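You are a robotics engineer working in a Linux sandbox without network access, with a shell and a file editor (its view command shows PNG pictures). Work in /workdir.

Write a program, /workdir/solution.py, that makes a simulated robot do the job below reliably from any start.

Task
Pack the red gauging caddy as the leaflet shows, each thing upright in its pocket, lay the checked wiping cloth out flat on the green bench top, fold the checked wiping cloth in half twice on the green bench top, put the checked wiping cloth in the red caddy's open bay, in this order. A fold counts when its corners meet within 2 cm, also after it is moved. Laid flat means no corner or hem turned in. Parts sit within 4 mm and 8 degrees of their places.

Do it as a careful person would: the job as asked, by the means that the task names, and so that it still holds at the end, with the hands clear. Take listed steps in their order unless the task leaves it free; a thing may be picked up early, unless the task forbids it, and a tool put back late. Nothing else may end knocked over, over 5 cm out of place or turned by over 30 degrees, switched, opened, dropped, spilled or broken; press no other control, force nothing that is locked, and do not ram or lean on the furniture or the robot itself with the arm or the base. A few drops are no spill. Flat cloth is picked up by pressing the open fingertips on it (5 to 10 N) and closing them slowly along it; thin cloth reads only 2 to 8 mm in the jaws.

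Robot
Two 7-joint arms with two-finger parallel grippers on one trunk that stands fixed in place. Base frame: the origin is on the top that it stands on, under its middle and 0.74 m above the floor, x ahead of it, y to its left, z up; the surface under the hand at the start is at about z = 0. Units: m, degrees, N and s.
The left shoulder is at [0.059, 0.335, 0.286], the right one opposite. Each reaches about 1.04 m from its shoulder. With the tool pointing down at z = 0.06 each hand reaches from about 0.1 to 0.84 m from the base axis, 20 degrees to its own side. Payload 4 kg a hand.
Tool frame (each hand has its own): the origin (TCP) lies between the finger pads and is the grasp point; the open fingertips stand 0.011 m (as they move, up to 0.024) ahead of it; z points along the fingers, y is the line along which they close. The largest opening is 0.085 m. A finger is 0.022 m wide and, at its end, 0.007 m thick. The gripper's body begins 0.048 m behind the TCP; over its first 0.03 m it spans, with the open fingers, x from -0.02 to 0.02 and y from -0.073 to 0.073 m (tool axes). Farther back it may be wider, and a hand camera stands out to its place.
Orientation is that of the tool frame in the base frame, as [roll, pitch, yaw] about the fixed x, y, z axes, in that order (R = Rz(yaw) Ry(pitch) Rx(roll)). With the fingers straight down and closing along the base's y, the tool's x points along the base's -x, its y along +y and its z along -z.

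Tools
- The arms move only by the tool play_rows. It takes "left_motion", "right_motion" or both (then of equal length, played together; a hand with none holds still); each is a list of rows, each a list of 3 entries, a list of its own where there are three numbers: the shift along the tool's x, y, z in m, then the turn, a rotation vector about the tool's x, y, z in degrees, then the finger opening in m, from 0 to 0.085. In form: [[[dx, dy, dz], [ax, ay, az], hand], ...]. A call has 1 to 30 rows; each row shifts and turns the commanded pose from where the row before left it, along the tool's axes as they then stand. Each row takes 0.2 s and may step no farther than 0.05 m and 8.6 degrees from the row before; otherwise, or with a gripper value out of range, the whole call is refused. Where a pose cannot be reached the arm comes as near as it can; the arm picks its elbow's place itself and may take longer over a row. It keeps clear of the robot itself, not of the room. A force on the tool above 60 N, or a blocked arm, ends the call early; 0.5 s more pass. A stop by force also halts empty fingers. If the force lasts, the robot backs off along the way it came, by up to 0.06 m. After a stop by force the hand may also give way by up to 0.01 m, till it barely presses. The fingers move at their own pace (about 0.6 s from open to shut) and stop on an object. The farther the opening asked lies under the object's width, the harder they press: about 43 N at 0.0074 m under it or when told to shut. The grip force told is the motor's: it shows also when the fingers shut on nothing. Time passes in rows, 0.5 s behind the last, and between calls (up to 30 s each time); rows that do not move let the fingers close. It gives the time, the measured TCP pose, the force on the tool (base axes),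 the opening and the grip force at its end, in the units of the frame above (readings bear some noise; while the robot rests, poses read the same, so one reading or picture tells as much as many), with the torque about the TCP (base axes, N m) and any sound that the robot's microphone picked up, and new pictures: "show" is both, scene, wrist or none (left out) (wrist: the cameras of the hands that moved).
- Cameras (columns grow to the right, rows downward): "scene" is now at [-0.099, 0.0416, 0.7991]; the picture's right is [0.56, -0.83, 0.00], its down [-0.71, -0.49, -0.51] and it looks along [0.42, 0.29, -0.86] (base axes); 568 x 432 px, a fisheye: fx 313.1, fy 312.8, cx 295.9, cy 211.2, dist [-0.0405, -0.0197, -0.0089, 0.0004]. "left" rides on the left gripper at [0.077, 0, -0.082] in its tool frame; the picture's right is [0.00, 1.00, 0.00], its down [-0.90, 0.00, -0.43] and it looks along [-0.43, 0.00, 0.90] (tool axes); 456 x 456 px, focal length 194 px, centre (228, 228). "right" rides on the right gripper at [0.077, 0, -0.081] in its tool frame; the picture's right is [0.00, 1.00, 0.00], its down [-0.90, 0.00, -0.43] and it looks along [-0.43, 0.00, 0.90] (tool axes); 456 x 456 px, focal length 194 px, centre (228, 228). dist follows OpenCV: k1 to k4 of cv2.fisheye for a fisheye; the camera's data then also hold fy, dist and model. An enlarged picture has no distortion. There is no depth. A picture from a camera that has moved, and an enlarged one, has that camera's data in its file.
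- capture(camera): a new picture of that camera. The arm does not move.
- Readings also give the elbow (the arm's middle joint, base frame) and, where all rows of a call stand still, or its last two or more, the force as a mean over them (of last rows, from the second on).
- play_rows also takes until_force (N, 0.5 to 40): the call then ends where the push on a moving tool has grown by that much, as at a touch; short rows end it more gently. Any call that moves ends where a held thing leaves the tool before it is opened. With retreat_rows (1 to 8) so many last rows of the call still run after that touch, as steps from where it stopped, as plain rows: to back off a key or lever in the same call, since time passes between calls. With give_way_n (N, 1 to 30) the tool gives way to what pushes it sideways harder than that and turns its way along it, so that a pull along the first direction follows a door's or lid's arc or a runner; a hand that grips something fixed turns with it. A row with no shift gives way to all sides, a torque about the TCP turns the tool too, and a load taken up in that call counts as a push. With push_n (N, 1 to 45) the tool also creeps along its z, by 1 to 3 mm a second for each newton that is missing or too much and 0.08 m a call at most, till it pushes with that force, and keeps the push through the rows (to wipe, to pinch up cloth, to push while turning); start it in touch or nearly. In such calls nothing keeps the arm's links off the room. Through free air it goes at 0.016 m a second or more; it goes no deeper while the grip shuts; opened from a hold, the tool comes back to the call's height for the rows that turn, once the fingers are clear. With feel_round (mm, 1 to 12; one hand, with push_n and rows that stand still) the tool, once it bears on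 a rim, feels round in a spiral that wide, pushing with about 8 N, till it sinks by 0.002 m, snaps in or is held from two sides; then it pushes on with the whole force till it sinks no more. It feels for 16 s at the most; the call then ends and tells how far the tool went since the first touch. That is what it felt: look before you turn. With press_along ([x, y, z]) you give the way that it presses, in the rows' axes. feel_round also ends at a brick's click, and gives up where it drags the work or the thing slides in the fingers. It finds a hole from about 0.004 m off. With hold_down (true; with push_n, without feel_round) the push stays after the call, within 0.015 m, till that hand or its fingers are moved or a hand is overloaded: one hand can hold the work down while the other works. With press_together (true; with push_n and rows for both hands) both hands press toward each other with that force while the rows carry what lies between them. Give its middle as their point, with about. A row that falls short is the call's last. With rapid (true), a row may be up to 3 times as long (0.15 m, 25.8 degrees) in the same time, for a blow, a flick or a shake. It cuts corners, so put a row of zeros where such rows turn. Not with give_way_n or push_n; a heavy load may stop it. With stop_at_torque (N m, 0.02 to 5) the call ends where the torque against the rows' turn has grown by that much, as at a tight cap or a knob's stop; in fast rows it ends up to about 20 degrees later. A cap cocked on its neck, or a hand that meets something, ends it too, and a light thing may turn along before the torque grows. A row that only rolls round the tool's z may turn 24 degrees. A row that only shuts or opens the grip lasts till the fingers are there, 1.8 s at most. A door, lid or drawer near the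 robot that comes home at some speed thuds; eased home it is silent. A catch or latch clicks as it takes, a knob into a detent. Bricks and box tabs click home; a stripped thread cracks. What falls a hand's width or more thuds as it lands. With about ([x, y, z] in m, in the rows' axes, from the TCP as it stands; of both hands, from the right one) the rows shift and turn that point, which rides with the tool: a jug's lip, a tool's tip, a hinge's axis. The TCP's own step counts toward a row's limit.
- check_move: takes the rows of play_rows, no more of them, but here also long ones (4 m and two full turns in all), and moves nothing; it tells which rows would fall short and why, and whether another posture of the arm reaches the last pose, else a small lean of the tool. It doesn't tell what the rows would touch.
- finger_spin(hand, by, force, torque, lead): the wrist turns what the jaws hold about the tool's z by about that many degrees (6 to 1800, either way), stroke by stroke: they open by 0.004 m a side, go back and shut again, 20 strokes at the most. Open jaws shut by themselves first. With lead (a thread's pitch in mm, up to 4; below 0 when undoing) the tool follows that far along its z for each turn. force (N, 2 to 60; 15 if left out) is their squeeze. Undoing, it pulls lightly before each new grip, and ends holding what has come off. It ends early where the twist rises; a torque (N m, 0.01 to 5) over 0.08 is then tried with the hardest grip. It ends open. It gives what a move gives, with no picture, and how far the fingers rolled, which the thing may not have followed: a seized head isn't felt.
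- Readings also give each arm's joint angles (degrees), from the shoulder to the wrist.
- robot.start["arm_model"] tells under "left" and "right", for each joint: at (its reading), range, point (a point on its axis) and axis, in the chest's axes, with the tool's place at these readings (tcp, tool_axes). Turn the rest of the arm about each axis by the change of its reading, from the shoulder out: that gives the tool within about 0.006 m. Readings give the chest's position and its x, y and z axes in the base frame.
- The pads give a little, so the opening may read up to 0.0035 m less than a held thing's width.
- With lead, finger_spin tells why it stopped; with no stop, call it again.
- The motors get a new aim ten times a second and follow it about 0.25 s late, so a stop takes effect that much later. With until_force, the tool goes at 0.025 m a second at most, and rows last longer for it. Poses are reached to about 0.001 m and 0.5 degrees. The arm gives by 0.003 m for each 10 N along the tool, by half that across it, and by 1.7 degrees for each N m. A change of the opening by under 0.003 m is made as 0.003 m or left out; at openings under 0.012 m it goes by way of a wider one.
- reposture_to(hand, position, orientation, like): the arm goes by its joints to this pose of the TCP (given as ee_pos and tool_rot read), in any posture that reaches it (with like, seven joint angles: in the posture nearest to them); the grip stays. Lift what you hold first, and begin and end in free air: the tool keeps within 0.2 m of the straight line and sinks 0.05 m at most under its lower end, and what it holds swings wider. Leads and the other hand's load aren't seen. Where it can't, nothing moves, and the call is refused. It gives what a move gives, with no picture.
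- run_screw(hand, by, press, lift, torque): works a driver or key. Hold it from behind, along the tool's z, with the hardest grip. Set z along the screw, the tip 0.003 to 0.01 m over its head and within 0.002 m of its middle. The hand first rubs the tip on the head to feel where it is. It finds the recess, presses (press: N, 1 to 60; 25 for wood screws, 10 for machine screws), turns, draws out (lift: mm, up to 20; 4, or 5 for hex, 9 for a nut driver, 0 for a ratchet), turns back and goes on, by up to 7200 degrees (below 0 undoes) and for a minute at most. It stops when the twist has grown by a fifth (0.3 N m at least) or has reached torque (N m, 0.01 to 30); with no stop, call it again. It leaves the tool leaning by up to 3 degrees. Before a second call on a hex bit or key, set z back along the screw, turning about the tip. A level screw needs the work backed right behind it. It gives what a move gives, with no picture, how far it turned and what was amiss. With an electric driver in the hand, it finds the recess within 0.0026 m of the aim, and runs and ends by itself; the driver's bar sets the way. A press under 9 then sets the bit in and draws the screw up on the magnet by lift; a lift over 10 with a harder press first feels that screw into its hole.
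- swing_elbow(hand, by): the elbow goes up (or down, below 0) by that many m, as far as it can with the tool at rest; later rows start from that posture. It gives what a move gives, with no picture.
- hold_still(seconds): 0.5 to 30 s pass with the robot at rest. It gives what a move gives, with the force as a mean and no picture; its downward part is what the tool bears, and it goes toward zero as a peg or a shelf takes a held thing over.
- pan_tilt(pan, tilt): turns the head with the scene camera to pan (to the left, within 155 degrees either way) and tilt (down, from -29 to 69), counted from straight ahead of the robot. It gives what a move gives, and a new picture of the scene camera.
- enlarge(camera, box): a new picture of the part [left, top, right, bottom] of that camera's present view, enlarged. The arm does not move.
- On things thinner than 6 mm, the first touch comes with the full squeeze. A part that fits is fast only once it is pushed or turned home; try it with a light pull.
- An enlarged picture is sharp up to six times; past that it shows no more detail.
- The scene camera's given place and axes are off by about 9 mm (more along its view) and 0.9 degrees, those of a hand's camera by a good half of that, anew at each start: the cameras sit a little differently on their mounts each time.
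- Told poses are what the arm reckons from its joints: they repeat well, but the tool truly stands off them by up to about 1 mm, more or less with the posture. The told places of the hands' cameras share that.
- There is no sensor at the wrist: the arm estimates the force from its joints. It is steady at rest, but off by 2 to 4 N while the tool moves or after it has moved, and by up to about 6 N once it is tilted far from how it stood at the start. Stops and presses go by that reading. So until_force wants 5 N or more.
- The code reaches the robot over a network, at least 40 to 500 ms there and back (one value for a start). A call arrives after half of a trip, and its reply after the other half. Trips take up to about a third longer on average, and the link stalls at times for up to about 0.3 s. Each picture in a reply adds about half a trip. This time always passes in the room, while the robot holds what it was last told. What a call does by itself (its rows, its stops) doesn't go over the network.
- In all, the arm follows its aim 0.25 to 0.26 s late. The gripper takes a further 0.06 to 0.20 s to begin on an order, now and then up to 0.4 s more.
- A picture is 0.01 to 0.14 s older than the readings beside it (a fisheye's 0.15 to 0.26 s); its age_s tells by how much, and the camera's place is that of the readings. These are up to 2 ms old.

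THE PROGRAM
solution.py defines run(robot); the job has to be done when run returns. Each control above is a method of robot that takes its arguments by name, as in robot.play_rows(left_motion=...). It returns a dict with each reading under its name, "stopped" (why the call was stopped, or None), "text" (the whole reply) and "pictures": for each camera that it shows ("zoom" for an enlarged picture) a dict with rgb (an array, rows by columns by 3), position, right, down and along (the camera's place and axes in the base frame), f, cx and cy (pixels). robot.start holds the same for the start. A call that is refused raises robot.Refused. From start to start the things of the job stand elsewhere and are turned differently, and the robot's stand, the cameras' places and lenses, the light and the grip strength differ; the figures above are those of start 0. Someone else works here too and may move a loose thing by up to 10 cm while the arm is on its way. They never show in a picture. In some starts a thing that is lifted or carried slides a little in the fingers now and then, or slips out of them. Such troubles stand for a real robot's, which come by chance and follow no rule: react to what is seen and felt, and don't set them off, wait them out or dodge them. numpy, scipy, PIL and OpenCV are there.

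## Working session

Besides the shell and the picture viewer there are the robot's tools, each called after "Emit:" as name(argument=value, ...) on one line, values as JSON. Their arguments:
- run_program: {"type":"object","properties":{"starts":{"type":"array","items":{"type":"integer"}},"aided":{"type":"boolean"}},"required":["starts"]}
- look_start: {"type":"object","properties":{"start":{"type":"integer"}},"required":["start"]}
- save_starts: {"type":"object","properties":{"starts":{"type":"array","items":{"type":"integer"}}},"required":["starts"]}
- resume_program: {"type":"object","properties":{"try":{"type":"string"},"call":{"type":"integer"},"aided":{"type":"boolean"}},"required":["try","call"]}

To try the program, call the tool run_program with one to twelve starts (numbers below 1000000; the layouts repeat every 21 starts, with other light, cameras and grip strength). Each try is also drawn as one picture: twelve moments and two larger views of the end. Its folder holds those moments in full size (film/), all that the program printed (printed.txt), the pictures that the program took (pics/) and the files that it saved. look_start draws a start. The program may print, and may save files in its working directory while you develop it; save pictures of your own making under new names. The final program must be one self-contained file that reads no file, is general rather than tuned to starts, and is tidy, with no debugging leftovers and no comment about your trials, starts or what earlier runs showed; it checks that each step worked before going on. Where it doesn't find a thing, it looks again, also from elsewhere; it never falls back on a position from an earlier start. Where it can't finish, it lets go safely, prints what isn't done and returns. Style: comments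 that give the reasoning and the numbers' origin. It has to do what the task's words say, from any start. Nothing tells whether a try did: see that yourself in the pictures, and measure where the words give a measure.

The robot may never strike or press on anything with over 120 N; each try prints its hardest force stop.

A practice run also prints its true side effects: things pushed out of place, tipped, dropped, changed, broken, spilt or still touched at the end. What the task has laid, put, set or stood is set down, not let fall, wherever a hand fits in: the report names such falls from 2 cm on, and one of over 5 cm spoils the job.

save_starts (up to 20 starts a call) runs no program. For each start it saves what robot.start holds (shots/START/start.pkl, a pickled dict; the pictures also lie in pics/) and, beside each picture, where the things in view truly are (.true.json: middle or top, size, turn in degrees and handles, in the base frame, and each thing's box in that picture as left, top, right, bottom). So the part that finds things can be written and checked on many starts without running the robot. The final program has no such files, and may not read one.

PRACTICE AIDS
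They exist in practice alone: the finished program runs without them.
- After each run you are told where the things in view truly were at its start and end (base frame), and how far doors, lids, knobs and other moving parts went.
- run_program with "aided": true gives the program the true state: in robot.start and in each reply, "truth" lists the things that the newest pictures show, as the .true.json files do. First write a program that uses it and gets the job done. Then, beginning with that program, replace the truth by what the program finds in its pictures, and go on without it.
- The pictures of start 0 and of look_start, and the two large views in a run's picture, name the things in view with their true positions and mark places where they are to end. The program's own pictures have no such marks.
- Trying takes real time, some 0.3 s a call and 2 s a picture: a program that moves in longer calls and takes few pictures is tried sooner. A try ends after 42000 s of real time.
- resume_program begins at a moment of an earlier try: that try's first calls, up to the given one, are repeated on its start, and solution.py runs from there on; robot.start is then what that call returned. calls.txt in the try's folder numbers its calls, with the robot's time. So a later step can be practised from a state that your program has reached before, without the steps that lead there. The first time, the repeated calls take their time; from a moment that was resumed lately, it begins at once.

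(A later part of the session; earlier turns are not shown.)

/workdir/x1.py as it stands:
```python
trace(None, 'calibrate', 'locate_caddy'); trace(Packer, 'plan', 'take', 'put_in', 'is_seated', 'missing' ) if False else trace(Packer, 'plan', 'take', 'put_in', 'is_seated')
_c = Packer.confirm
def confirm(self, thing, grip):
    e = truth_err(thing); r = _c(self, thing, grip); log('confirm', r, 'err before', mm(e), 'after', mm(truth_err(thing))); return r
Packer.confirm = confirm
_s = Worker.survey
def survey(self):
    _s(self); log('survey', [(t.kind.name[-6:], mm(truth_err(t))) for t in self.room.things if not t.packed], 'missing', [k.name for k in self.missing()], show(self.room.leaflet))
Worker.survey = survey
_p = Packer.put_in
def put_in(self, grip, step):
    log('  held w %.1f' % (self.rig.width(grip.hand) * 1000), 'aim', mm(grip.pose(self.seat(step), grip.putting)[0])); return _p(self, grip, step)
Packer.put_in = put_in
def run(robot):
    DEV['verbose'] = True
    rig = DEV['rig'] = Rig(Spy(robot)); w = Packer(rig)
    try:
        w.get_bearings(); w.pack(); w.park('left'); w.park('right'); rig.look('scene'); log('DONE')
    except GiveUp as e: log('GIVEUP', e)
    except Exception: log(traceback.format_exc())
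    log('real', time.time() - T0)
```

```bash
cd /workdir; ls; wc -l src/*.py dev.py x1.py; cat mk2.py
```

```text
col.py
dev.py
e1.py
e10.py
e11.py
e12.py
e13.py
e14.py
e15.py
e16.py
e17.py
e2.py
e3.py
e4.py
e5.py
e6.py
e7.py
e8.py
e9.py
kin.py
lg.sh
lib0.py
lib1.py
lib2.py
lib3.py
lib4.py
lib5.py
lib6.py
meas.py
mk.py
mk2.py
mm.py
mont.py
pics
plan.py
prof.py
runs
shots
solution.py
spyl.py
src
start0
t1.py
t2.py
t3.py
t4.py
t5.py
vt.py
x1.py
  324 src/p0.py
   93 src/p1.py
  303 src/p2.py
  508 src/p3.py
   72 dev.py
   21 x1.py
 1321 total
# mk2.py [exp.py] -> solution.py = src/p*.py (+ dev.py + exp)
import sys,glob
s=''.join(open(f).read() for f in sorted(glob.glob('/workdir/src/p*.py')))
if len(sys.argv)>1: s+=open('/workdir/dev.py').read()+''.join(open(f).read() for f in sys.argv[1:])
open('/workdir/solution.py','w').write(s); compile(s,'solution.py','exec')
```

```bash
cd /workdir; cat src/p0.py src/p1.py
```

```text
"""Pack the gauging caddy, then spread, fold and stow the wiping cloth.

Lengths are in metres and angles in degrees, in the robot's base frame unless
said otherwise. Every place is found in the pictures; only the sizes of the
things and of the robot are built in.
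"""
import itertools
from dataclasses import dataclass

import cv2
import numpy as np
from scipy import ndimage
from scipy.optimize import least_squares
from scipy.spatial.transform import Rotation


class GiveUp(Exception):
    """A step has failed and cannot be put right."""


# ---------------------------------------------------------------- geometry

UP = np.array([0.0, 0.0, 1.0])
NO_LEAN = np.zeros(3)
HANDS = ("left", "right")
OTHER = {"left": "right", "right": "left"}
SHOULDER = {"left": np.array([0.059, 0.335, 0.286]),
            "right": np.array([0.059, -0.335, 0.286])}
# From the arm model: the wrist lies 0.31 behind the TCP, and the elbow's range
# keeps it 0.245 to 0.729 from the shoulder. Both ends are given a margin.
WRIST_TO_TCP = 0.31
WRIST_RANGE = (0.258, 0.703)
OPEN = 0.085


def length(v):
    return float(np.linalg.norm(v))


def unit(v):
    return np.asarray(v, float) / length(v)


def flat(v):
    """The point or vector with its height taken away."""
    return np.array([v[0], v[1], 0.0])


def bearing(v):
    return float(np.degrees(np.arctan2(v[1], v[0])))


def towards(angle):
    """The level unit vector with that bearing."""
    return np.array([np.cos(np.radians(angle)), np.sin(np.radians(angle)), 0.0])


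def wrap(angle):
    return (angle + 180) % 360 - 180


def left_of(v):
    return np.array([-v[1], v[0], 0.0])


def yawed(angle):
    """The rotation matrix about the upright axis."""
    return np.array([towards(angle), towards(angle + 90), UP]).T


def tilted(lean):
    """The rotation that tips the upright axis along `lean`, by its length."""
    return Rotation.from_rotvec(left_of(lean), degrees=True).as_matrix()


def attitude(heading, lean=NO_LEAN):
    """The tool's rotation: fingers down, its camera on the side away from
    `heading`, and then its body tipped along the level vector `lean`."""
    return tilted(lean) @ yawed(heading) @ np.diag([-1.0, 1.0, -1.0])


def heading_and_lean(rot):
    """The inverse of attitude()."""
    body = -rot[:, 2]
    spread = length(body[:2])
    lean = flat(body) / max(spread, 1e-9) * np.degrees(np.arctan2(spread, body[2]))
    return bearing(-(tilted(-lean) @ rot)[:, 0]), lean


def wrist_turn(hand, point, heading):
    """How far the last joint stands from its stop, 0 to 360. It cannot pass
    the heading that points straight away from the arm's own base."""
    return (heading - bearing(point - SHOULDER[hand])) % 360


def wrist_distance(hand, point, rot):
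    return length(point - rot[:, 2] * WRIST_TO_TCP - SHOULDER[hand])


def in_reach(hand, point, rot):
    return WRIST_RANGE[0] <= wrist_distance(hand, point, rot) <= WRIST_RANGE[1]


def lean_to_reach(hand, point):
    """The least lean, to or from the arm's base, that brings a TCP in reach."""
    outward = unit(flat(point - SHOULDER[hand]))
    for angle in sorted(range(-60, 45), key=abs):
        rot = attitude(0, outward * angle)
        if in_reach(hand, point, rot):
            return outward * angle
    return NO_LEAN


def fingertip(opening):
    """How far the fingertips stand ahead of the TCP. They swing on links of
    0.057, from 0.011 when open to 0.024 when shut."""
    return 0.024 - 0.057 * (0.995 - np.sqrt(1 - (opening / 0.114 - 0.1) ** 2))


@dataclass
class Place:
    """Where something stands: its foot's middle and its turn."""
    at: np.ndarray
    yaw: float = 0.0

    def world(self, points):
        return np.asarray(points) @ yawed(self.yaw).T + self.at

    def local(self, points):
        return (np.asarray(points) - self.at) @ yawed(self.yaw)

    def moved(self, change):
        """This place shifted by change[:2] and turned by change[2], if given."""
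        return Place(self.at + flat(change), self.yaw + sum(change[2:]))


# ---------------------------------------------------------------- pictures

class Picture:
    """A picture with its camera's place, corrected by the mount's error: a
    shift and a rotation vector (radians) in the axes of `carrier`."""

    def __init__(self, data, carrier, error):
        self.data = data
        self.rgb = data["rgb"].astype(np.float32)
        self.carrier = carrier
        self.correct(error)

    def correct(self, error):
        data = self.data
        twist = Rotation.from_rotvec(self.carrier @ error[3:]).as_matrix()
        self.eye = np.array(data["position"]) + self.carrier @ error[:3]
        self.axes = np.array([data["right"], data["down"], data["along"]]) @ twist.T

    def pixel(self, points):
        """Column and row of points; whole numbers are the pixels' middles."""
        data = self.data
        seen = (points - self.eye) @ self.axes.T
        if data.get("model") == "fisheye":
            radius = np.maximum(np.hypot(seen[..., 0], seen[..., 1]), 1e-9)
            angle = np.arctan2(radius, seen[..., 2])
            bend = 1 + sum(k * angle ** (2 * i + 2) for i, k in enumerate(data["dist"]))
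            # Beyond 1.1 rad the lens formula folds back into the picture.
            scale = np.where(angle < 1.1, angle * bend / radius, 1e6)
        else:
            scale = 1 / np.maximum(seen[..., 2], 1e-6)
        focal = [data["f"], data.get("fy", data["f"])]
        return seen[..., :2] * scale[..., None] * focal + [data["cx"] - 0.5, data["cy"] - 0.5]

    def on_level(self, pixels, height):
        """Where the rays of pixels meet a level (for pictures without distortion)."""
        data = self.data
        slope = (pixels + 0.5 - [data["cx"], data["cy"]]) / data["f"]
        rays = slope @ self.axes[:2] + self.axes[2]
        return self.eye + rays * ((height - self.eye[2]) / rays[..., 2])[..., None]


def tones(rgb):
    """Lightness, warmth and greenness, as logarithms: exposure and colour cast
    then only add a constant to each."""
    red, green, blue = np.moveaxis(np.log(rgb + 4), -1, 0)
    return np.stack([green, (red - blue) / 2, green - (red + blue) / 2], -1)


BENCH_WARM, BENCH_GREEN = -0.03, 0.14  # the bench top's tones next to white paper


class TopView:
    """A picture redrawn on a level plane, as a map with square cells. Taller
    things appear as the shadows that a lamp at the camera would cast."""

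    def __init__(self, picture, centre, half, cell, height=0.0):
        self.eye, self.cell, self.height = picture.eye, cell, height
        self.origin = flat(centre) - [half, half, -height]
        size = int(2 * half / cell) + 1
        self.grid = self.points(np.dstack(np.meshgrid(np.arange(size), np.arange(size))))
        source = picture.pixel(self.grid).astype(np.float32)
        limit = np.array(picture.rgb.shape[1::-1]) - 1
        self.seen = ((source >= 0) & (source <= limit)).all(-1)
        self.rgb = cv2.remap(picture.rgb, np.clip(source, -9, 9999), None, cv2.INTER_LINEAR)
        # The bench top serves as the grey card for exposure and colour cast.
        raw = tones(cv2.GaussianBlur(self.rgb, (0, 0), 0.8))
        sample = tones(cv2.blur(picture.rgb, (5, 5))[::4, ::4]).reshape(-1, 3)
        bench = ((sample[:, 0] > 4.0) & (abs(sample[:, 1] - BENCH_WARM) < 0.14)
                 & (abs(sample[:, 2] - 0.16) < 0.08))
        card = np.median(sample[bench], 0) if bench.sum() > 50 else [4.9, BENCH_WARM, BENCH_GREEN]
        self.light, self.warm, self.green = np.moveaxis(raw - card + [0, BENCH_WARM, BENCH_GREEN], -1, 0)

    def points(self, cells):
        cells = np.asarray(cells, float)
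        return self.origin + self.cell * np.concatenate([cells, cells[..., :1] * 0], -1)

    def cells(self, points):
        """The cells that hide, or are hidden by, points at any height."""
        rays = points - self.eye
        stretch = (self.height - self.eye[2]) / np.minimum(rays[..., 2:], -1e-3)
        return (self.eye + rays * stretch - self.origin)[..., :2] / self.cell

    def read(self, layer, points, outside=0.0):
        cells = self.cells(points)
        return ndimage.map_coordinates(np.asarray(layer, np.float32), [cells[..., 1], cells[..., 0]],
                                       order=1, cval=outside)

    def coloured(self, hue, span, strength):
        """Cells whose hue (0 orange, 90 green, 180 blue) is that, and strong enough."""
        off = wrap(np.degrees(np.arctan2(self.green, self.warm)) - hue)
        return self.seen & (abs(off) < span) & (np.hypot(self.green, self.warm) > strength)

    def bench(self):
        return (self.seen & (abs(self.green - BENCH_GREEN) < 0.075) & (abs(self.warm - BENCH_WARM) < 0.1)
                & (self.light > -0.9))

    def disc(self, diameter):
        size = 2 * max(1, round(diameter / self.cell / 2)) + 1
        return cv2.getStructuringElement(cv2.MORPH_ELLIPSE, (size, size))

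    def opened(self, mask, diameter):
        """The mask without its parts narrower than that."""
        return cv2.morphologyEx(mask.astype(np.uint8), cv2.MORPH_OPEN, self.disc(diameter)) > 0

    def closed(self, mask, diameter):
        """The mask with its gaps narrower than that filled."""
        return cv2.morphologyEx(mask.astype(np.uint8), cv2.MORPH_CLOSE, self.disc(diameter)) > 0

    def grown(self, mask, diameter):
        return cv2.dilate(mask.astype(np.uint8), self.disc(diameter)) > 0

    def silhouette(self, points):
        """The mask of the cells that a convex body covers."""
        mask = np.zeros(self.seen.shape, np.uint8)
        corners = np.clip(hull(self.cells(points)), -30000, 30000)
        return cv2.fillConvexPoly(mask, np.round(corners).astype(np.int32), 1) > 0

    def blobs(self, mask, least_area):
        """The outlines of a mask's connected parts, as cells, largest first."""
        found, _ = cv2.findContours(mask.astype(np.uint8), cv2.RETR_EXTERNAL, cv2.CHAIN_APPROX_SIMPLE)
        found = [c[:, 0].astype(np.float32) for c in found
                 if cv2.contourArea(c) * self.cell ** 2 > least_area]
        return sorted(found, key=cv2.contourArea, reverse=True)


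def hull(cells):
    return cv2.convexHull(np.asarray(cells, np.float32))[:, 0]


def overlap(one, other):
    """The shared area of two convex outlines over the area that either covers."""
    shared, _ = cv2.intersectConvexConvex(one, other)
    return shared / max(cv2.contourArea(one) + cv2.contourArea(other) - shared, 1e-9)


COMPASS = np.array([towards(a)[:2] for a in range(0, 360, 10)]).T


def fit_outline(view, blob, points, start, turns, tolerance):
    """Shift (and turn) a convex body until its silhouette reaches as far as the
    blob in every direction. Directions that are off by more than the tolerance
    count little, so a part may be hidden. Gives the place and the overlap."""
    reach = (blob @ COMPASS).max(0) + 0.5

    def outline(change):
        return view.cells(start.moved(change).world(points))

    def misfit(change):
        return ((outline(change) @ COMPASS).max(0) - reach) * view.cell

    steps = np.array([0.0002, 0.0002, 0.2][:2 + turns])
    change = np.zeros(len(steps))
    for softness in (8, 4, 2, 1, 1, 1):
        error = misfit(change)
        slopes = np.array([misfit(change + step) - error for step in np.diag(steps)]).T
        weight = 1 / np.hypot(1, error / (tolerance * softness))
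        change = change - steps * np.linalg.lstsq(slopes * weight[:, None], error * weight, rcond=1e-3)[0]
    return start.moved(change), overlap(hull(outline(change)), hull(blob))


def climb(score, place, step, least):
    """The nearest best place, by steps that halve whenever none of them helps."""
    best = score(place)
    while step >= least:
        tries = [place.moved(np.multiply(way, [step, step, step * 400]))
                 for way in itertools.product((-1, 0, 1), repeat=3) if any(way)]
        scores = [score(other) for other in tries]
        if max(scores) > best:
            best, place = max(scores), tries[int(np.argmax(scores))]
        else:
            step /= 2
    return place, best


def fit_marks(view, marks, starts):
    """The place where a thing's marks (pairs of a mask and of points that should
    lie in it) fit best, and the share that do. Blurred masks draw it near first."""
    fits = [(place, 0.0) for place in starts]
    for blur, keep in ((0.015, 6), (0.007, 3), (0.003, 1)):
        layers = [(cv2.GaussianBlur(mask.astype(np.float32), (0, 0), blur / view.cell), points)
                  for mask, points in marks]

        def score(place):
            return np.mean([view.read(layer, place.world(points)).mean() for layer, points in layers])

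        places = sorted((place for place, _ in fits), key=score, reverse=True)[:keep]
        fits = [climb(score, place, blur, blur / 4) for place in places]
    return fits[0] if fits else (None, 0.0)


# ---------------------------------------------------------------- moving and looking

class Rig:
    """The robot, driven by poses in the base frame. A way is a list of stations:
    the TCP's place, the tool's rotation and the opening (None: as before)."""

    def __init__(self, robot):
        self.robot = robot
        self.last = robot.start
        self.asked = {hand: OPEN for hand in HANDS}
        self.mount = {camera: np.zeros(6) for camera in HANDS + ("scene",)}

    def pose(self, hand):
        rot = Rotation.from_euler("xyz", self.last[hand + "_tool_rot"], degrees=True)
        return np.array(self.last[hand + "_ee_pos"]), rot.as_matrix()

    def width(self, hand):
        return self.last[hand + "_grip_width"]

    def rows(self, ways, step, turn):
        """Rows for one or both hands along their ways, in step with each other.
        The tool turns the way round that keeps the last joint off its stop."""
        rows = {hand: [] for hand in ways}
        now = {hand: (*self.pose(hand), self.asked[hand]) for hand in ways}
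        for stations in zip(*ways.values()):
            legs, count = {}, 1
            for hand, (goal, rot, opening) in zip(ways, stations):
                point, before, was = now[hand]
                now[hand] = (goal, before if rot is None else rot, was if opening is None else opening)
                (heading, lean), (new_heading, new_lean) = map(heading_and_lean, (before, now[hand][1]))
                swing = (wrist_turn(hand, goal, new_heading) - wrist_turn(hand, point, heading)
                         + wrap(bearing(goal - SHOULDER[hand]) - bearing(point - SHOULDER[hand])))
                legs[hand] = (goal - point, before, heading, swing, lean, new_lean - lean)
                angle = 1.03 * np.hypot(swing, length(new_lean - lean))
                count = max(count, int(np.ceil(max(length(goal - point) / step, angle / turn))))
            for hand, (shift, rot, heading, swing, lean, tip) in legs.items():
                for share in np.arange(1, count + 1) / count:
                    after = attitude(heading + swing * share, lean + tip * share)
                    rows[hand].append([(rot.T @ shift / count).tolist(),
                                       Rotation.from_matrix(rot.T @ after).as_rotvec(degrees=True).tolist(),
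                                       float(now[hand][2])])
                    rot = after
        return rows

    def play(self, rows, **options):
        """Play rows, 30 to a call. Gives the reason for an early stop, or None."""
        for first in range(0, len(next(iter(rows.values()))), 30):
            part = {hand + "_motion": rows[hand][first:first + 30] for hand in rows}
            self.last = self.robot.play_rows(**part, **options)
            for hand in rows:
                self.asked[hand] = part[hand + "_motion"][-1][2]
            if self.last["stopped"]:
                return self.last["stopped"]
        return None

    def move(self, hand, way, step=0.045, turn=8.3, **options):
        """A row may step 0.05 and turn 8.6 degrees; the defaults stay just under."""
        return self.play(self.rows({hand: way}, step, turn), **options)

    def jaws(self, hand, openings, **options):
        """Stand still and go through these openings, one to a row."""
        return self.play({hand: [[[0, 0, 0], [0, 0, 0], float(w)] for w in openings]}, **options)

    def rise(self, hand, height, opening=None):
        """Go straight up to that height, unless the TCP is higher already."""
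        point = self.pose(hand)[0]
        return self.move(hand, [(flat(point) + UP * max(height, point[2]), None, opening)])

    def can_follow(self, hand, way):
        rows = self.rows({hand: way}, 1.0, 60)[hand]
        try:
            reply = self.robot.check_move(**{hand + "_motion": rows})
        except self.robot.Refused:
            return False
        return not reply.get(hand + " hand would fall short")

    def picture(self, camera, data):
        axes = np.array([data["right"], data["down"], data["along"]]).T
        return Picture(data, axes if camera == "scene" else self.pose(camera)[1], self.mount[camera])

    def look(self, camera):
        return self.picture(camera, self.robot.capture(camera=camera)["pictures"][camera])

    def look_closely(self, camera, wide, points):
        """An enlarged picture of the part of `wide` that shows these points."""
        pixels = wide.pixel(points)
        size = np.array(wide.rgb.shape[1::-1])
        half = int(np.clip(np.ptp(pixels, axis=0).max() / 2 + 6, 40, size.min() // 2))
        x, y = np.clip((pixels.min(0) + pixels.max(0)) / 2, half, size - half).astype(int).tolist()
        reply = self.robot.enlarge(camera=camera, box=[x - half, y - half, x + half, y + half])
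        return self.picture(camera, reply["pictures"]["zoom"])
```

```bash
cd /workdir; cat src/p2.py
```

```text
# ---------------------------------------------------------------- the rigid things

def rings(*profile):
    """Points on a turned body, from pairs of radius and height."""
    return np.array([towards(a) * r + UP * z for r, z in profile for a in range(0, 360, 15)])


def block(size, rounding=0.0):
    """Points on a box that stands on the origin, with rounded edges."""
    signs = np.array(list(itertools.product((-1, 1), repeat=3)))
    core = signs * (np.array(size) / 2 - rounding) + UP * size[2] / 2
    ball = [unit(v) for v in itertools.product((-1, 0, 1), repeat=3) if any(v)]
    return np.unique((core[:, None] + rounding * np.array(ball)).reshape(-1, 3), axis=0)


@dataclass(frozen=True, eq=False)
class Kind:
    """One sort of thing; the sizes are measured from close pictures."""
    name: str
    tiers: tuple       # radius and top of the cylinders that enclose it, from the foot up
    painted: np.ndarray  # points on the part that has the tell-tale colour
    colour: tuple      # its hue, the span allowed round it, and its least strength
    gap: float         # the widest label or band that interrupts that colour
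    grips: tuple       # heights for the fingertips and the widths there, best first
    round: bool = True

    @property
    def height(self):
        return self.tiers[-1][1]


BOTTLE = Kind("dip bottle", ((0.023, 0.076), (0.014, 0.095)),
              rings((0.01375, 0.079), (0.01375, 0.094), (0.013, 0.095)), (184, 30, 0.28), 0,
              ((0.042, 0.045), (0.052, 0.045), (0.080, 0.0275)))
TAPE = Kind("dip tape", ((0.031, 0.064),), block((0.024, 0.060, 0.064), 0.004), (35, 20, 0.5), 0,
            ((0.038, 0.024),), round=False)
GREEN_TUB = Kind("water paste tub", ((0.0195, 0.052),),
                 rings((0.018, 0), (0.019, 0.001), (0.0195, 0.051), (0.0185, 0.052)), (104, 22, 0.33), 0.008,
                 ((0.036, 0.039),))
PINK_TUB = Kind("fuel paste tub", ((0.0165, 0.058),),
                rings((0.015, 0), (0.016, 0.001), (0.0165, 0.057), (0.0155, 0.058)), (-70, 22, 0.24), 0.008,
                ((0.037, 0.033),))
WEIGHT = Kind("dip weight", ((0.011, 0.088),),
              rings((0.010, 0), (0.011, 0.001), (0.011, 0.072), (0.0045, 0.088)), (42, 26, 0.25), 0.004,
              ((0.048, 0.022), (0.060, 0.022)))
TORCH = Kind("safety torch", ((0.0135, 0.07), (0.016, 0.096)),
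             rings((0.0125, 0), (0.0133, 0.001), (0.016, 0.076), (0.016, 0.096)), (2, 19, 0.27), 0.02,
             ((0.070, 0.032),))
THERMOMETER = Kind("cased thermometer", ((0.007, 0.12), (0.009, 0.136)),
                   rings((0.009, 0.121), (0.009, 0.134), (0.0075, 0.136)), None, 0,
                   ((0.108, 0.018),))
# The thermometer starts in a black holder that is screwed to the bench.
HOLDER_RADIUS, HOLDER_HEIGHT, HOLDER_FLOOR = 0.0225, 0.05, 0.004

# The caddy's own x runs across it and its y from the pockets to the open bay.
CADDY_SIZE = (0.202, 0.344, 0.038)
CADDY_FLOOR, BLOCK_TOP = 0.004, 0.035
BLOCK_MIDDLE = np.array([0.0, -0.097, BLOCK_TOP])
BAY_MIDDLE = np.array([0.0, 0.071, 0.0])
# The leaflet's steps in their order: what goes where, and the pocket's width.
POCKETS = [(BOTTLE, (0.068, -0.134), 0.0467), (BOTTLE, (0.006, -0.134), 0.0467),
           (TAPE, (-0.072, -0.130), 0.0248), (GREEN_TUB, (0.070, -0.060), 0.0386),
           (PINK_TUB, (0.018, -0.060), 0.0326), (WEIGHT, (-0.028, -0.054), 0.0224),
           (TORCH, (-0.070, -0.058), 0.0274), (THERMOMETER, (-0.031, -0.098), 0.0144)]
SLOT_LENGTH = 0.0607
# The leaflet is an A3 sheet on an easel; it faces its own +y and leans back.
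LEAFLET_HALF, LEAFLET_SIDE = 0.21, ((0.0965, 0.0), (-0.0375, 0.265), (-0.0965, 0.0))
LEAFLET = np.array([[x, y, z] for x in (-LEAFLET_HALF, LEAFLET_HALF) for y, z in LEAFLET_SIDE])


@dataclass
class Bench:
    """The bench top: u runs along it away from the robot, v across it to the
    left, where its edge is free. Both count from the base frame's origin."""
    yaw: float
    near: float
    far: float
    wall: float
    edge: float

    @property
    def u(self):
        return towards(self.yaw)

    @property
    def v(self):
        return towards(self.yaw + 90)

    def at(self, u, v, z=0.0):
        return self.u * u + self.v * v + UP * z

    def corners(self, inset=0.0):
        return np.array([self.at(u, v) for u in (self.near + inset, self.far - inset)
                         for v in (self.wall + inset, self.edge - inset)])


def find_bench(picture):
    """The rectangle round the green that lies about the robot."""
    view = TopView(picture, np.array([0.35, 0.3, 0.0]), 1.0, 0.004)
    parts = view.blobs(view.opened(view.bench(), 0.03), 0.01)
    if not parts:
        return None
    # Arms and things cut the top into pieces; green farther off is something else.
    whole = parts[0]
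    for part in parts[1:]:
        if np.linalg.norm(part[:, None] - whole[None], axis=2).min() * view.cell < 0.3:
            whole = np.vstack([whole, part])
    box = view.points(cv2.boxPoints(cv2.minAreaRect(whole)))
    side = max(box[1] - box[0], box[2] - box[1], key=length)
    side = unit(side) * np.sign(side @ box.mean(0))
    along, across = box @ side, box @ left_of(side)
    return Bench(bearing(side), along.min(), along.max(), across.min(), across.max())


def patch(xs, ys, z, count=8):
    """A grid of points on a level rectangle."""
    return np.array([[x, y, z] for x in np.linspace(*xs, count) for y in np.linspace(*ys, count)])


def find_caddy(view):
    """The caddy from its red bay and the dark block of pockets beside it."""
    red = view.coloured(-32, 20, 0.35)
    dark = view.seen & ~red & ~view.bench() & (view.light < -0.35)
    marks = [(red, patch((-0.09, 0.09), (-0.015, 0.16), 0.02)),
             (dark, patch((-0.092, 0.092), (-0.163, -0.031), BLOCK_TOP))]
    starts = [Place(view.points(bay.mean(0)) - yawed(yaw) @ BAY_MIDDLE, yaw)
              for bay in view.blobs(view.opened(red, 0.03), 0.006)[:3] for yaw in range(0, 360, 30)]
    place, score = fit_marks(view, marks, starts)
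    return place if score > 0.6 else None


def find_leaflet(view, bench):
    """The leaflet from the edges of its paper against the bench top. Behind it
    is a wall of the same shade, so the rest of its outline tells nothing."""
    paper = (view.seen & view.silhouette(bench.corners(0.02)) & (view.green < 0.06)
             & (view.light > -0.25) & (np.hypot(view.green, view.warm) < 0.16))
    paper = view.opened(view.closed(view.opened(paper, 0.008), 0.02), 0.04)
    rim = view.grown(paper, 0.012) & view.grown(view.bench() & ~paper, 0.012)
    near, far = LEAFLET[:3], LEAFLET[3:]
    edges = [np.linspace(near[0], far[0], 36)]
    for foot, top, back in (near, far):
        edges += [np.linspace(foot, (foot + top) / 2, 12), np.linspace(foot, back, 12)]
    # Any corner of the paper may be a corner of the sheet's foot.
    starts = [Place(corner - yawed(bench.yaw + turn) @ foot, bench.yaw + turn)
              for blob in view.blobs(paper, 0.02)
              for corner in view.points(cv2.approxPolyDP(blob, 0.012 / view.cell, True)[:, 0])
              for foot in (near[0], far[0]) for turn in range(-40, 41, 8)]
    place, score = fit_marks(view, [(rim, np.vstack(edges))], starts)
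    return place if score > 0.3 else None


def sightings(view, kind, foot=0.0, hidden_below=0.0):
    """All places where something of this kind seems to stand upright with its
    foot at that height, each with its overlap, best first."""
    if kind.colour is None:
        mask = view.seen & (view.light > 0.2) & (np.hypot(view.green, view.warm) < 0.11)
    else:
        # The caddy's red blurs into other hues at its edges.
        mask = view.coloured(*kind.colour) & ~view.grown(view.opened(view.coloured(-32, 12, 0.4), 0.002), 0.004)
    mask = view.closed(mask, kind.gap) if kind.gap else view.opened(mask, 0.002)
    points = kind.painted.copy()
    points[:, 2] = np.maximum(points[:, 2], hidden_below - foot)
    middle = foot + (points[:, 2].min() + points[:, 2].max()) / 2
    found = []
    for blob in view.blobs(mask, 0.00012)[:12]:
        blob = hull(blob)
        ray = view.points((blob.min(0) + blob.max(0)) / 2) - view.eye
        at = flat(view.eye + ray * (middle - view.eye[2]) / ray[2]) + UP * foot
        fits = [fit_outline(view, blob, points, Place(at, yaw), not kind.round, 0.0007)
                for yaw in ((0,) if kind.round else (0, 45, 90, 135))]
        found.append(max(fits, key=lambda fit: fit[1]))
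    return sorted(found, key=lambda fit: -fit[1])


# ---------------------------------------------------------------- the pockets as a gauge

def caddy_edges(filled, with_rim):
    """Points on the edges of the pockets from `filled` on, and on the block's
    border; their normals toward the lighter or redder side; which are border."""
    rows = []

    def rectangle(middle, size, border, sides):
        for side in sides:
            normal = towards(side)
            reach, half = abs(normal[:2]) @ size / 2, abs(normal[1::-1]) @ size / 2 - 0.004
            for shift in np.arange(-half, half, 0.004):
                rows.append((flat(middle) + normal * reach + left_of(normal) * shift, normal, border))

    for kind, middle, width in POCKETS[filled:]:
        if kind.round:
            for angle in np.linspace(0, 360, int(width * 1200), endpoint=False):
                rows.append((flat(middle) + towards(angle) * width / 2, towards(angle), False))
        else:
            rectangle(middle, (width, SLOT_LENGTH), False, (0, 90, 180, 270))
    if with_rim:
        rectangle(BLOCK_MIDDLE, (0.194, 0.142), True, (0, 90, 180, 270))
    points, normals, border = map(np.array, zip(*rows))
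    return points + UP * BLOCK_TOP, normals, border


def edge_layers(rgb):
    """What rises across a pocket's edge (lightness) and the border (redness)."""
    logs = np.log(rgb + 5)
    return logs.mean(-1), (logs[..., 0] - logs[..., 1]) / 2


def search_edges(picture, caddy, edges, span):
    """The place within `span` and 6 degrees where most edges rise as they should,
    and the share that do."""
    points, normals, border = edges
    view = TopView(picture, caddy.world(BLOCK_MIDDLE), 0.14 + span, 0.001, BLOCK_TOP)
    slopes = []
    for layer in edge_layers(view.rgb):
        slope = np.array([ndimage.gaussian_filter(layer, 1.5, order) for order in ((0, 1), (1, 0))])
        slopes.append(slope / np.hypot(np.hypot(*slope), 0.03) * view.seen)
    reach, best = int(span / view.cell), (caddy, -np.inf)
    for turn in np.arange(-6, 6.1, 1.5):
        place = caddy.moved([0, 0, turn])
        corners = np.round(view.cells(place.world(points))).astype(int) - reach
        total = sum(np.tensordot(normal[:2], slopes[int(b)][:, y:y + 2 * reach + 1, x:x + 2 * reach + 1], 1)
                    for (x, y), normal, b in zip(corners, normals @ yawed(place.yaw).T, border))
        y, x = np.unravel_index(total.argmax(), total.shape)
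        if total.max() > best[1]:
            best = (place.moved(np.array([x - reach, y - reach]) * view.cell), total.max())
    return best[0], best[1] / len(points)


def snap_edges(picture, caddy, edges, reach):
    """The pixels where the edges truly lie, and which of them were found."""
    points, normals, border = edges
    steps = np.arange(-reach - 0.001, reach + 0.001, 0.0002)
    pixels = picture.pixel(caddy.world(points[:, None] + normals[:, None] * steps[:, None]))
    light, red = (ndimage.map_coordinates(layer, [pixels[..., 1], pixels[..., 0]], order=1, cval=np.nan)
                  for layer in edge_layers(picture.rgb))
    rise = ndimage.gaussian_filter1d(np.where(border[:, None], red, light), 2, order=1)[:, 5:-5]
    peak = np.nan_to_num(rise).argmax(1)
    found = (np.nan_to_num(rise).max(1) > 0.01) & (peak > 0) & (peak < rise.shape[1] - 1)
    # From the bay's side the block's flank shows, as dark as its top.
    found &= ~(border & (normals[:, 1] > 0.5) & (caddy.local(picture.eye)[1] > points[:, 1]))
    return pixels[np.arange(len(peak)), peak + 5][found], found


def edge_errors(picture, caddy, edges, snapped):
    """How far each found edge lies beside the model's, in units of its scatter."""
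    pixels, found = snapped
    off = caddy.local(picture.on_level(pixels, BLOCK_TOP)) - edges[0][found]
    return (off * edges[1][found]).sum(1) / (0.0018 * (picture.eye[2] - BLOCK_TOP))


def softened(errors):
    """Errors whose squares grow only slowly for a wrong edge."""
    return np.sign(errors) * np.sqrt(np.log1p(errors ** 2))


def locate_caddy(picture, guess, filled, span):
    """The caddy's place in one picture, and the share of its edges that agree."""
    edges = caddy_edges(filled, True)
    caddy, _ = search_edges(picture, guess, edges, span)
    for reach in (0.003, 0.0015):
        snapped = snap_edges(picture, caddy, edges, reach)
        if snapped[1].sum() < 20:
            return guess, 0.0
        fit = least_squares(lambda x: softened(edge_errors(picture, caddy.moved(x), edges, snapped)),
                            np.zeros(3), x_scale=[1, 1, 500])
        caddy = caddy.moved(fit.x)
    return caddy, (abs(fit.fun) < 1.3).sum() / len(edges[0])


def calibrate(pictures, guess, mount_scatter, caddy_known=False):
    """A camera's mount error, the caddy's place and the share of edges that agree,
    from pictures of the empty pockets. Seen with the hand turned different ways,
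    the mount's error turns along while the caddy stays."""
    edges, rimmed = caddy_edges(0, False), caddy_edges(0, True)

    def search(picture, depth):
        picture.correct(np.concatenate([picture.carrier.T @ picture.data["along"] * depth, np.zeros(3)]))
        return search_edges(picture, guess, rimmed, 0.05)

    # An error along the view changes the scale, which a plain search cannot bridge.
    depth = max(np.arange(-0.018, 0.019, 0.006), key=lambda d: search(pictures[0], d)[1])
    places = [search(picture, depth)[0] for picture in pictures]
    # The unknowns count in units of their scatter. Each picture has a small error
    # of its own, since the tool stands up to 1 mm off its told pose.
    scatter = np.concatenate([[1e-5, 1e-5, 1e-3] if caddy_known else [0.05, 0.05, 10], mount_scatter]
                             + [[0.0006] * 3 + [0.0015] * 3] * len(pictures))

    def errors(scaled, snaps, soften):
        unknown = scaled * scatter
        parts = [scaled]
        for picture, snapped, own in zip(pictures, snaps, unknown[9:].reshape(-1, 6)):
            picture.correct(unknown[3:9] + own)
            parts.append(soften(edge_errors(picture, guess.moved(unknown[:3]), edges, snapped)) / 2)
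        return np.concatenate(parts)

    scaled = np.zeros(len(scatter))
    for reach, soften in ((0.003, np.asarray), (0.003, softened), (0.0015, softened)):
        snaps = [snap_edges(picture, place, edges, reach) for picture, place in zip(pictures, places)]
        scaled = least_squares(errors, scaled, args=(snaps, soften), max_nfev=15).x
        agreeing = (abs(errors(scaled, snaps, np.asarray)[len(scaled):]) < 1).sum()
        places = [guess.moved((scaled * scatter)[:3])] * len(pictures)
    return (scaled * scatter)[3:9], places[0], agreeing / len(edges[0]) / len(pictures)
```

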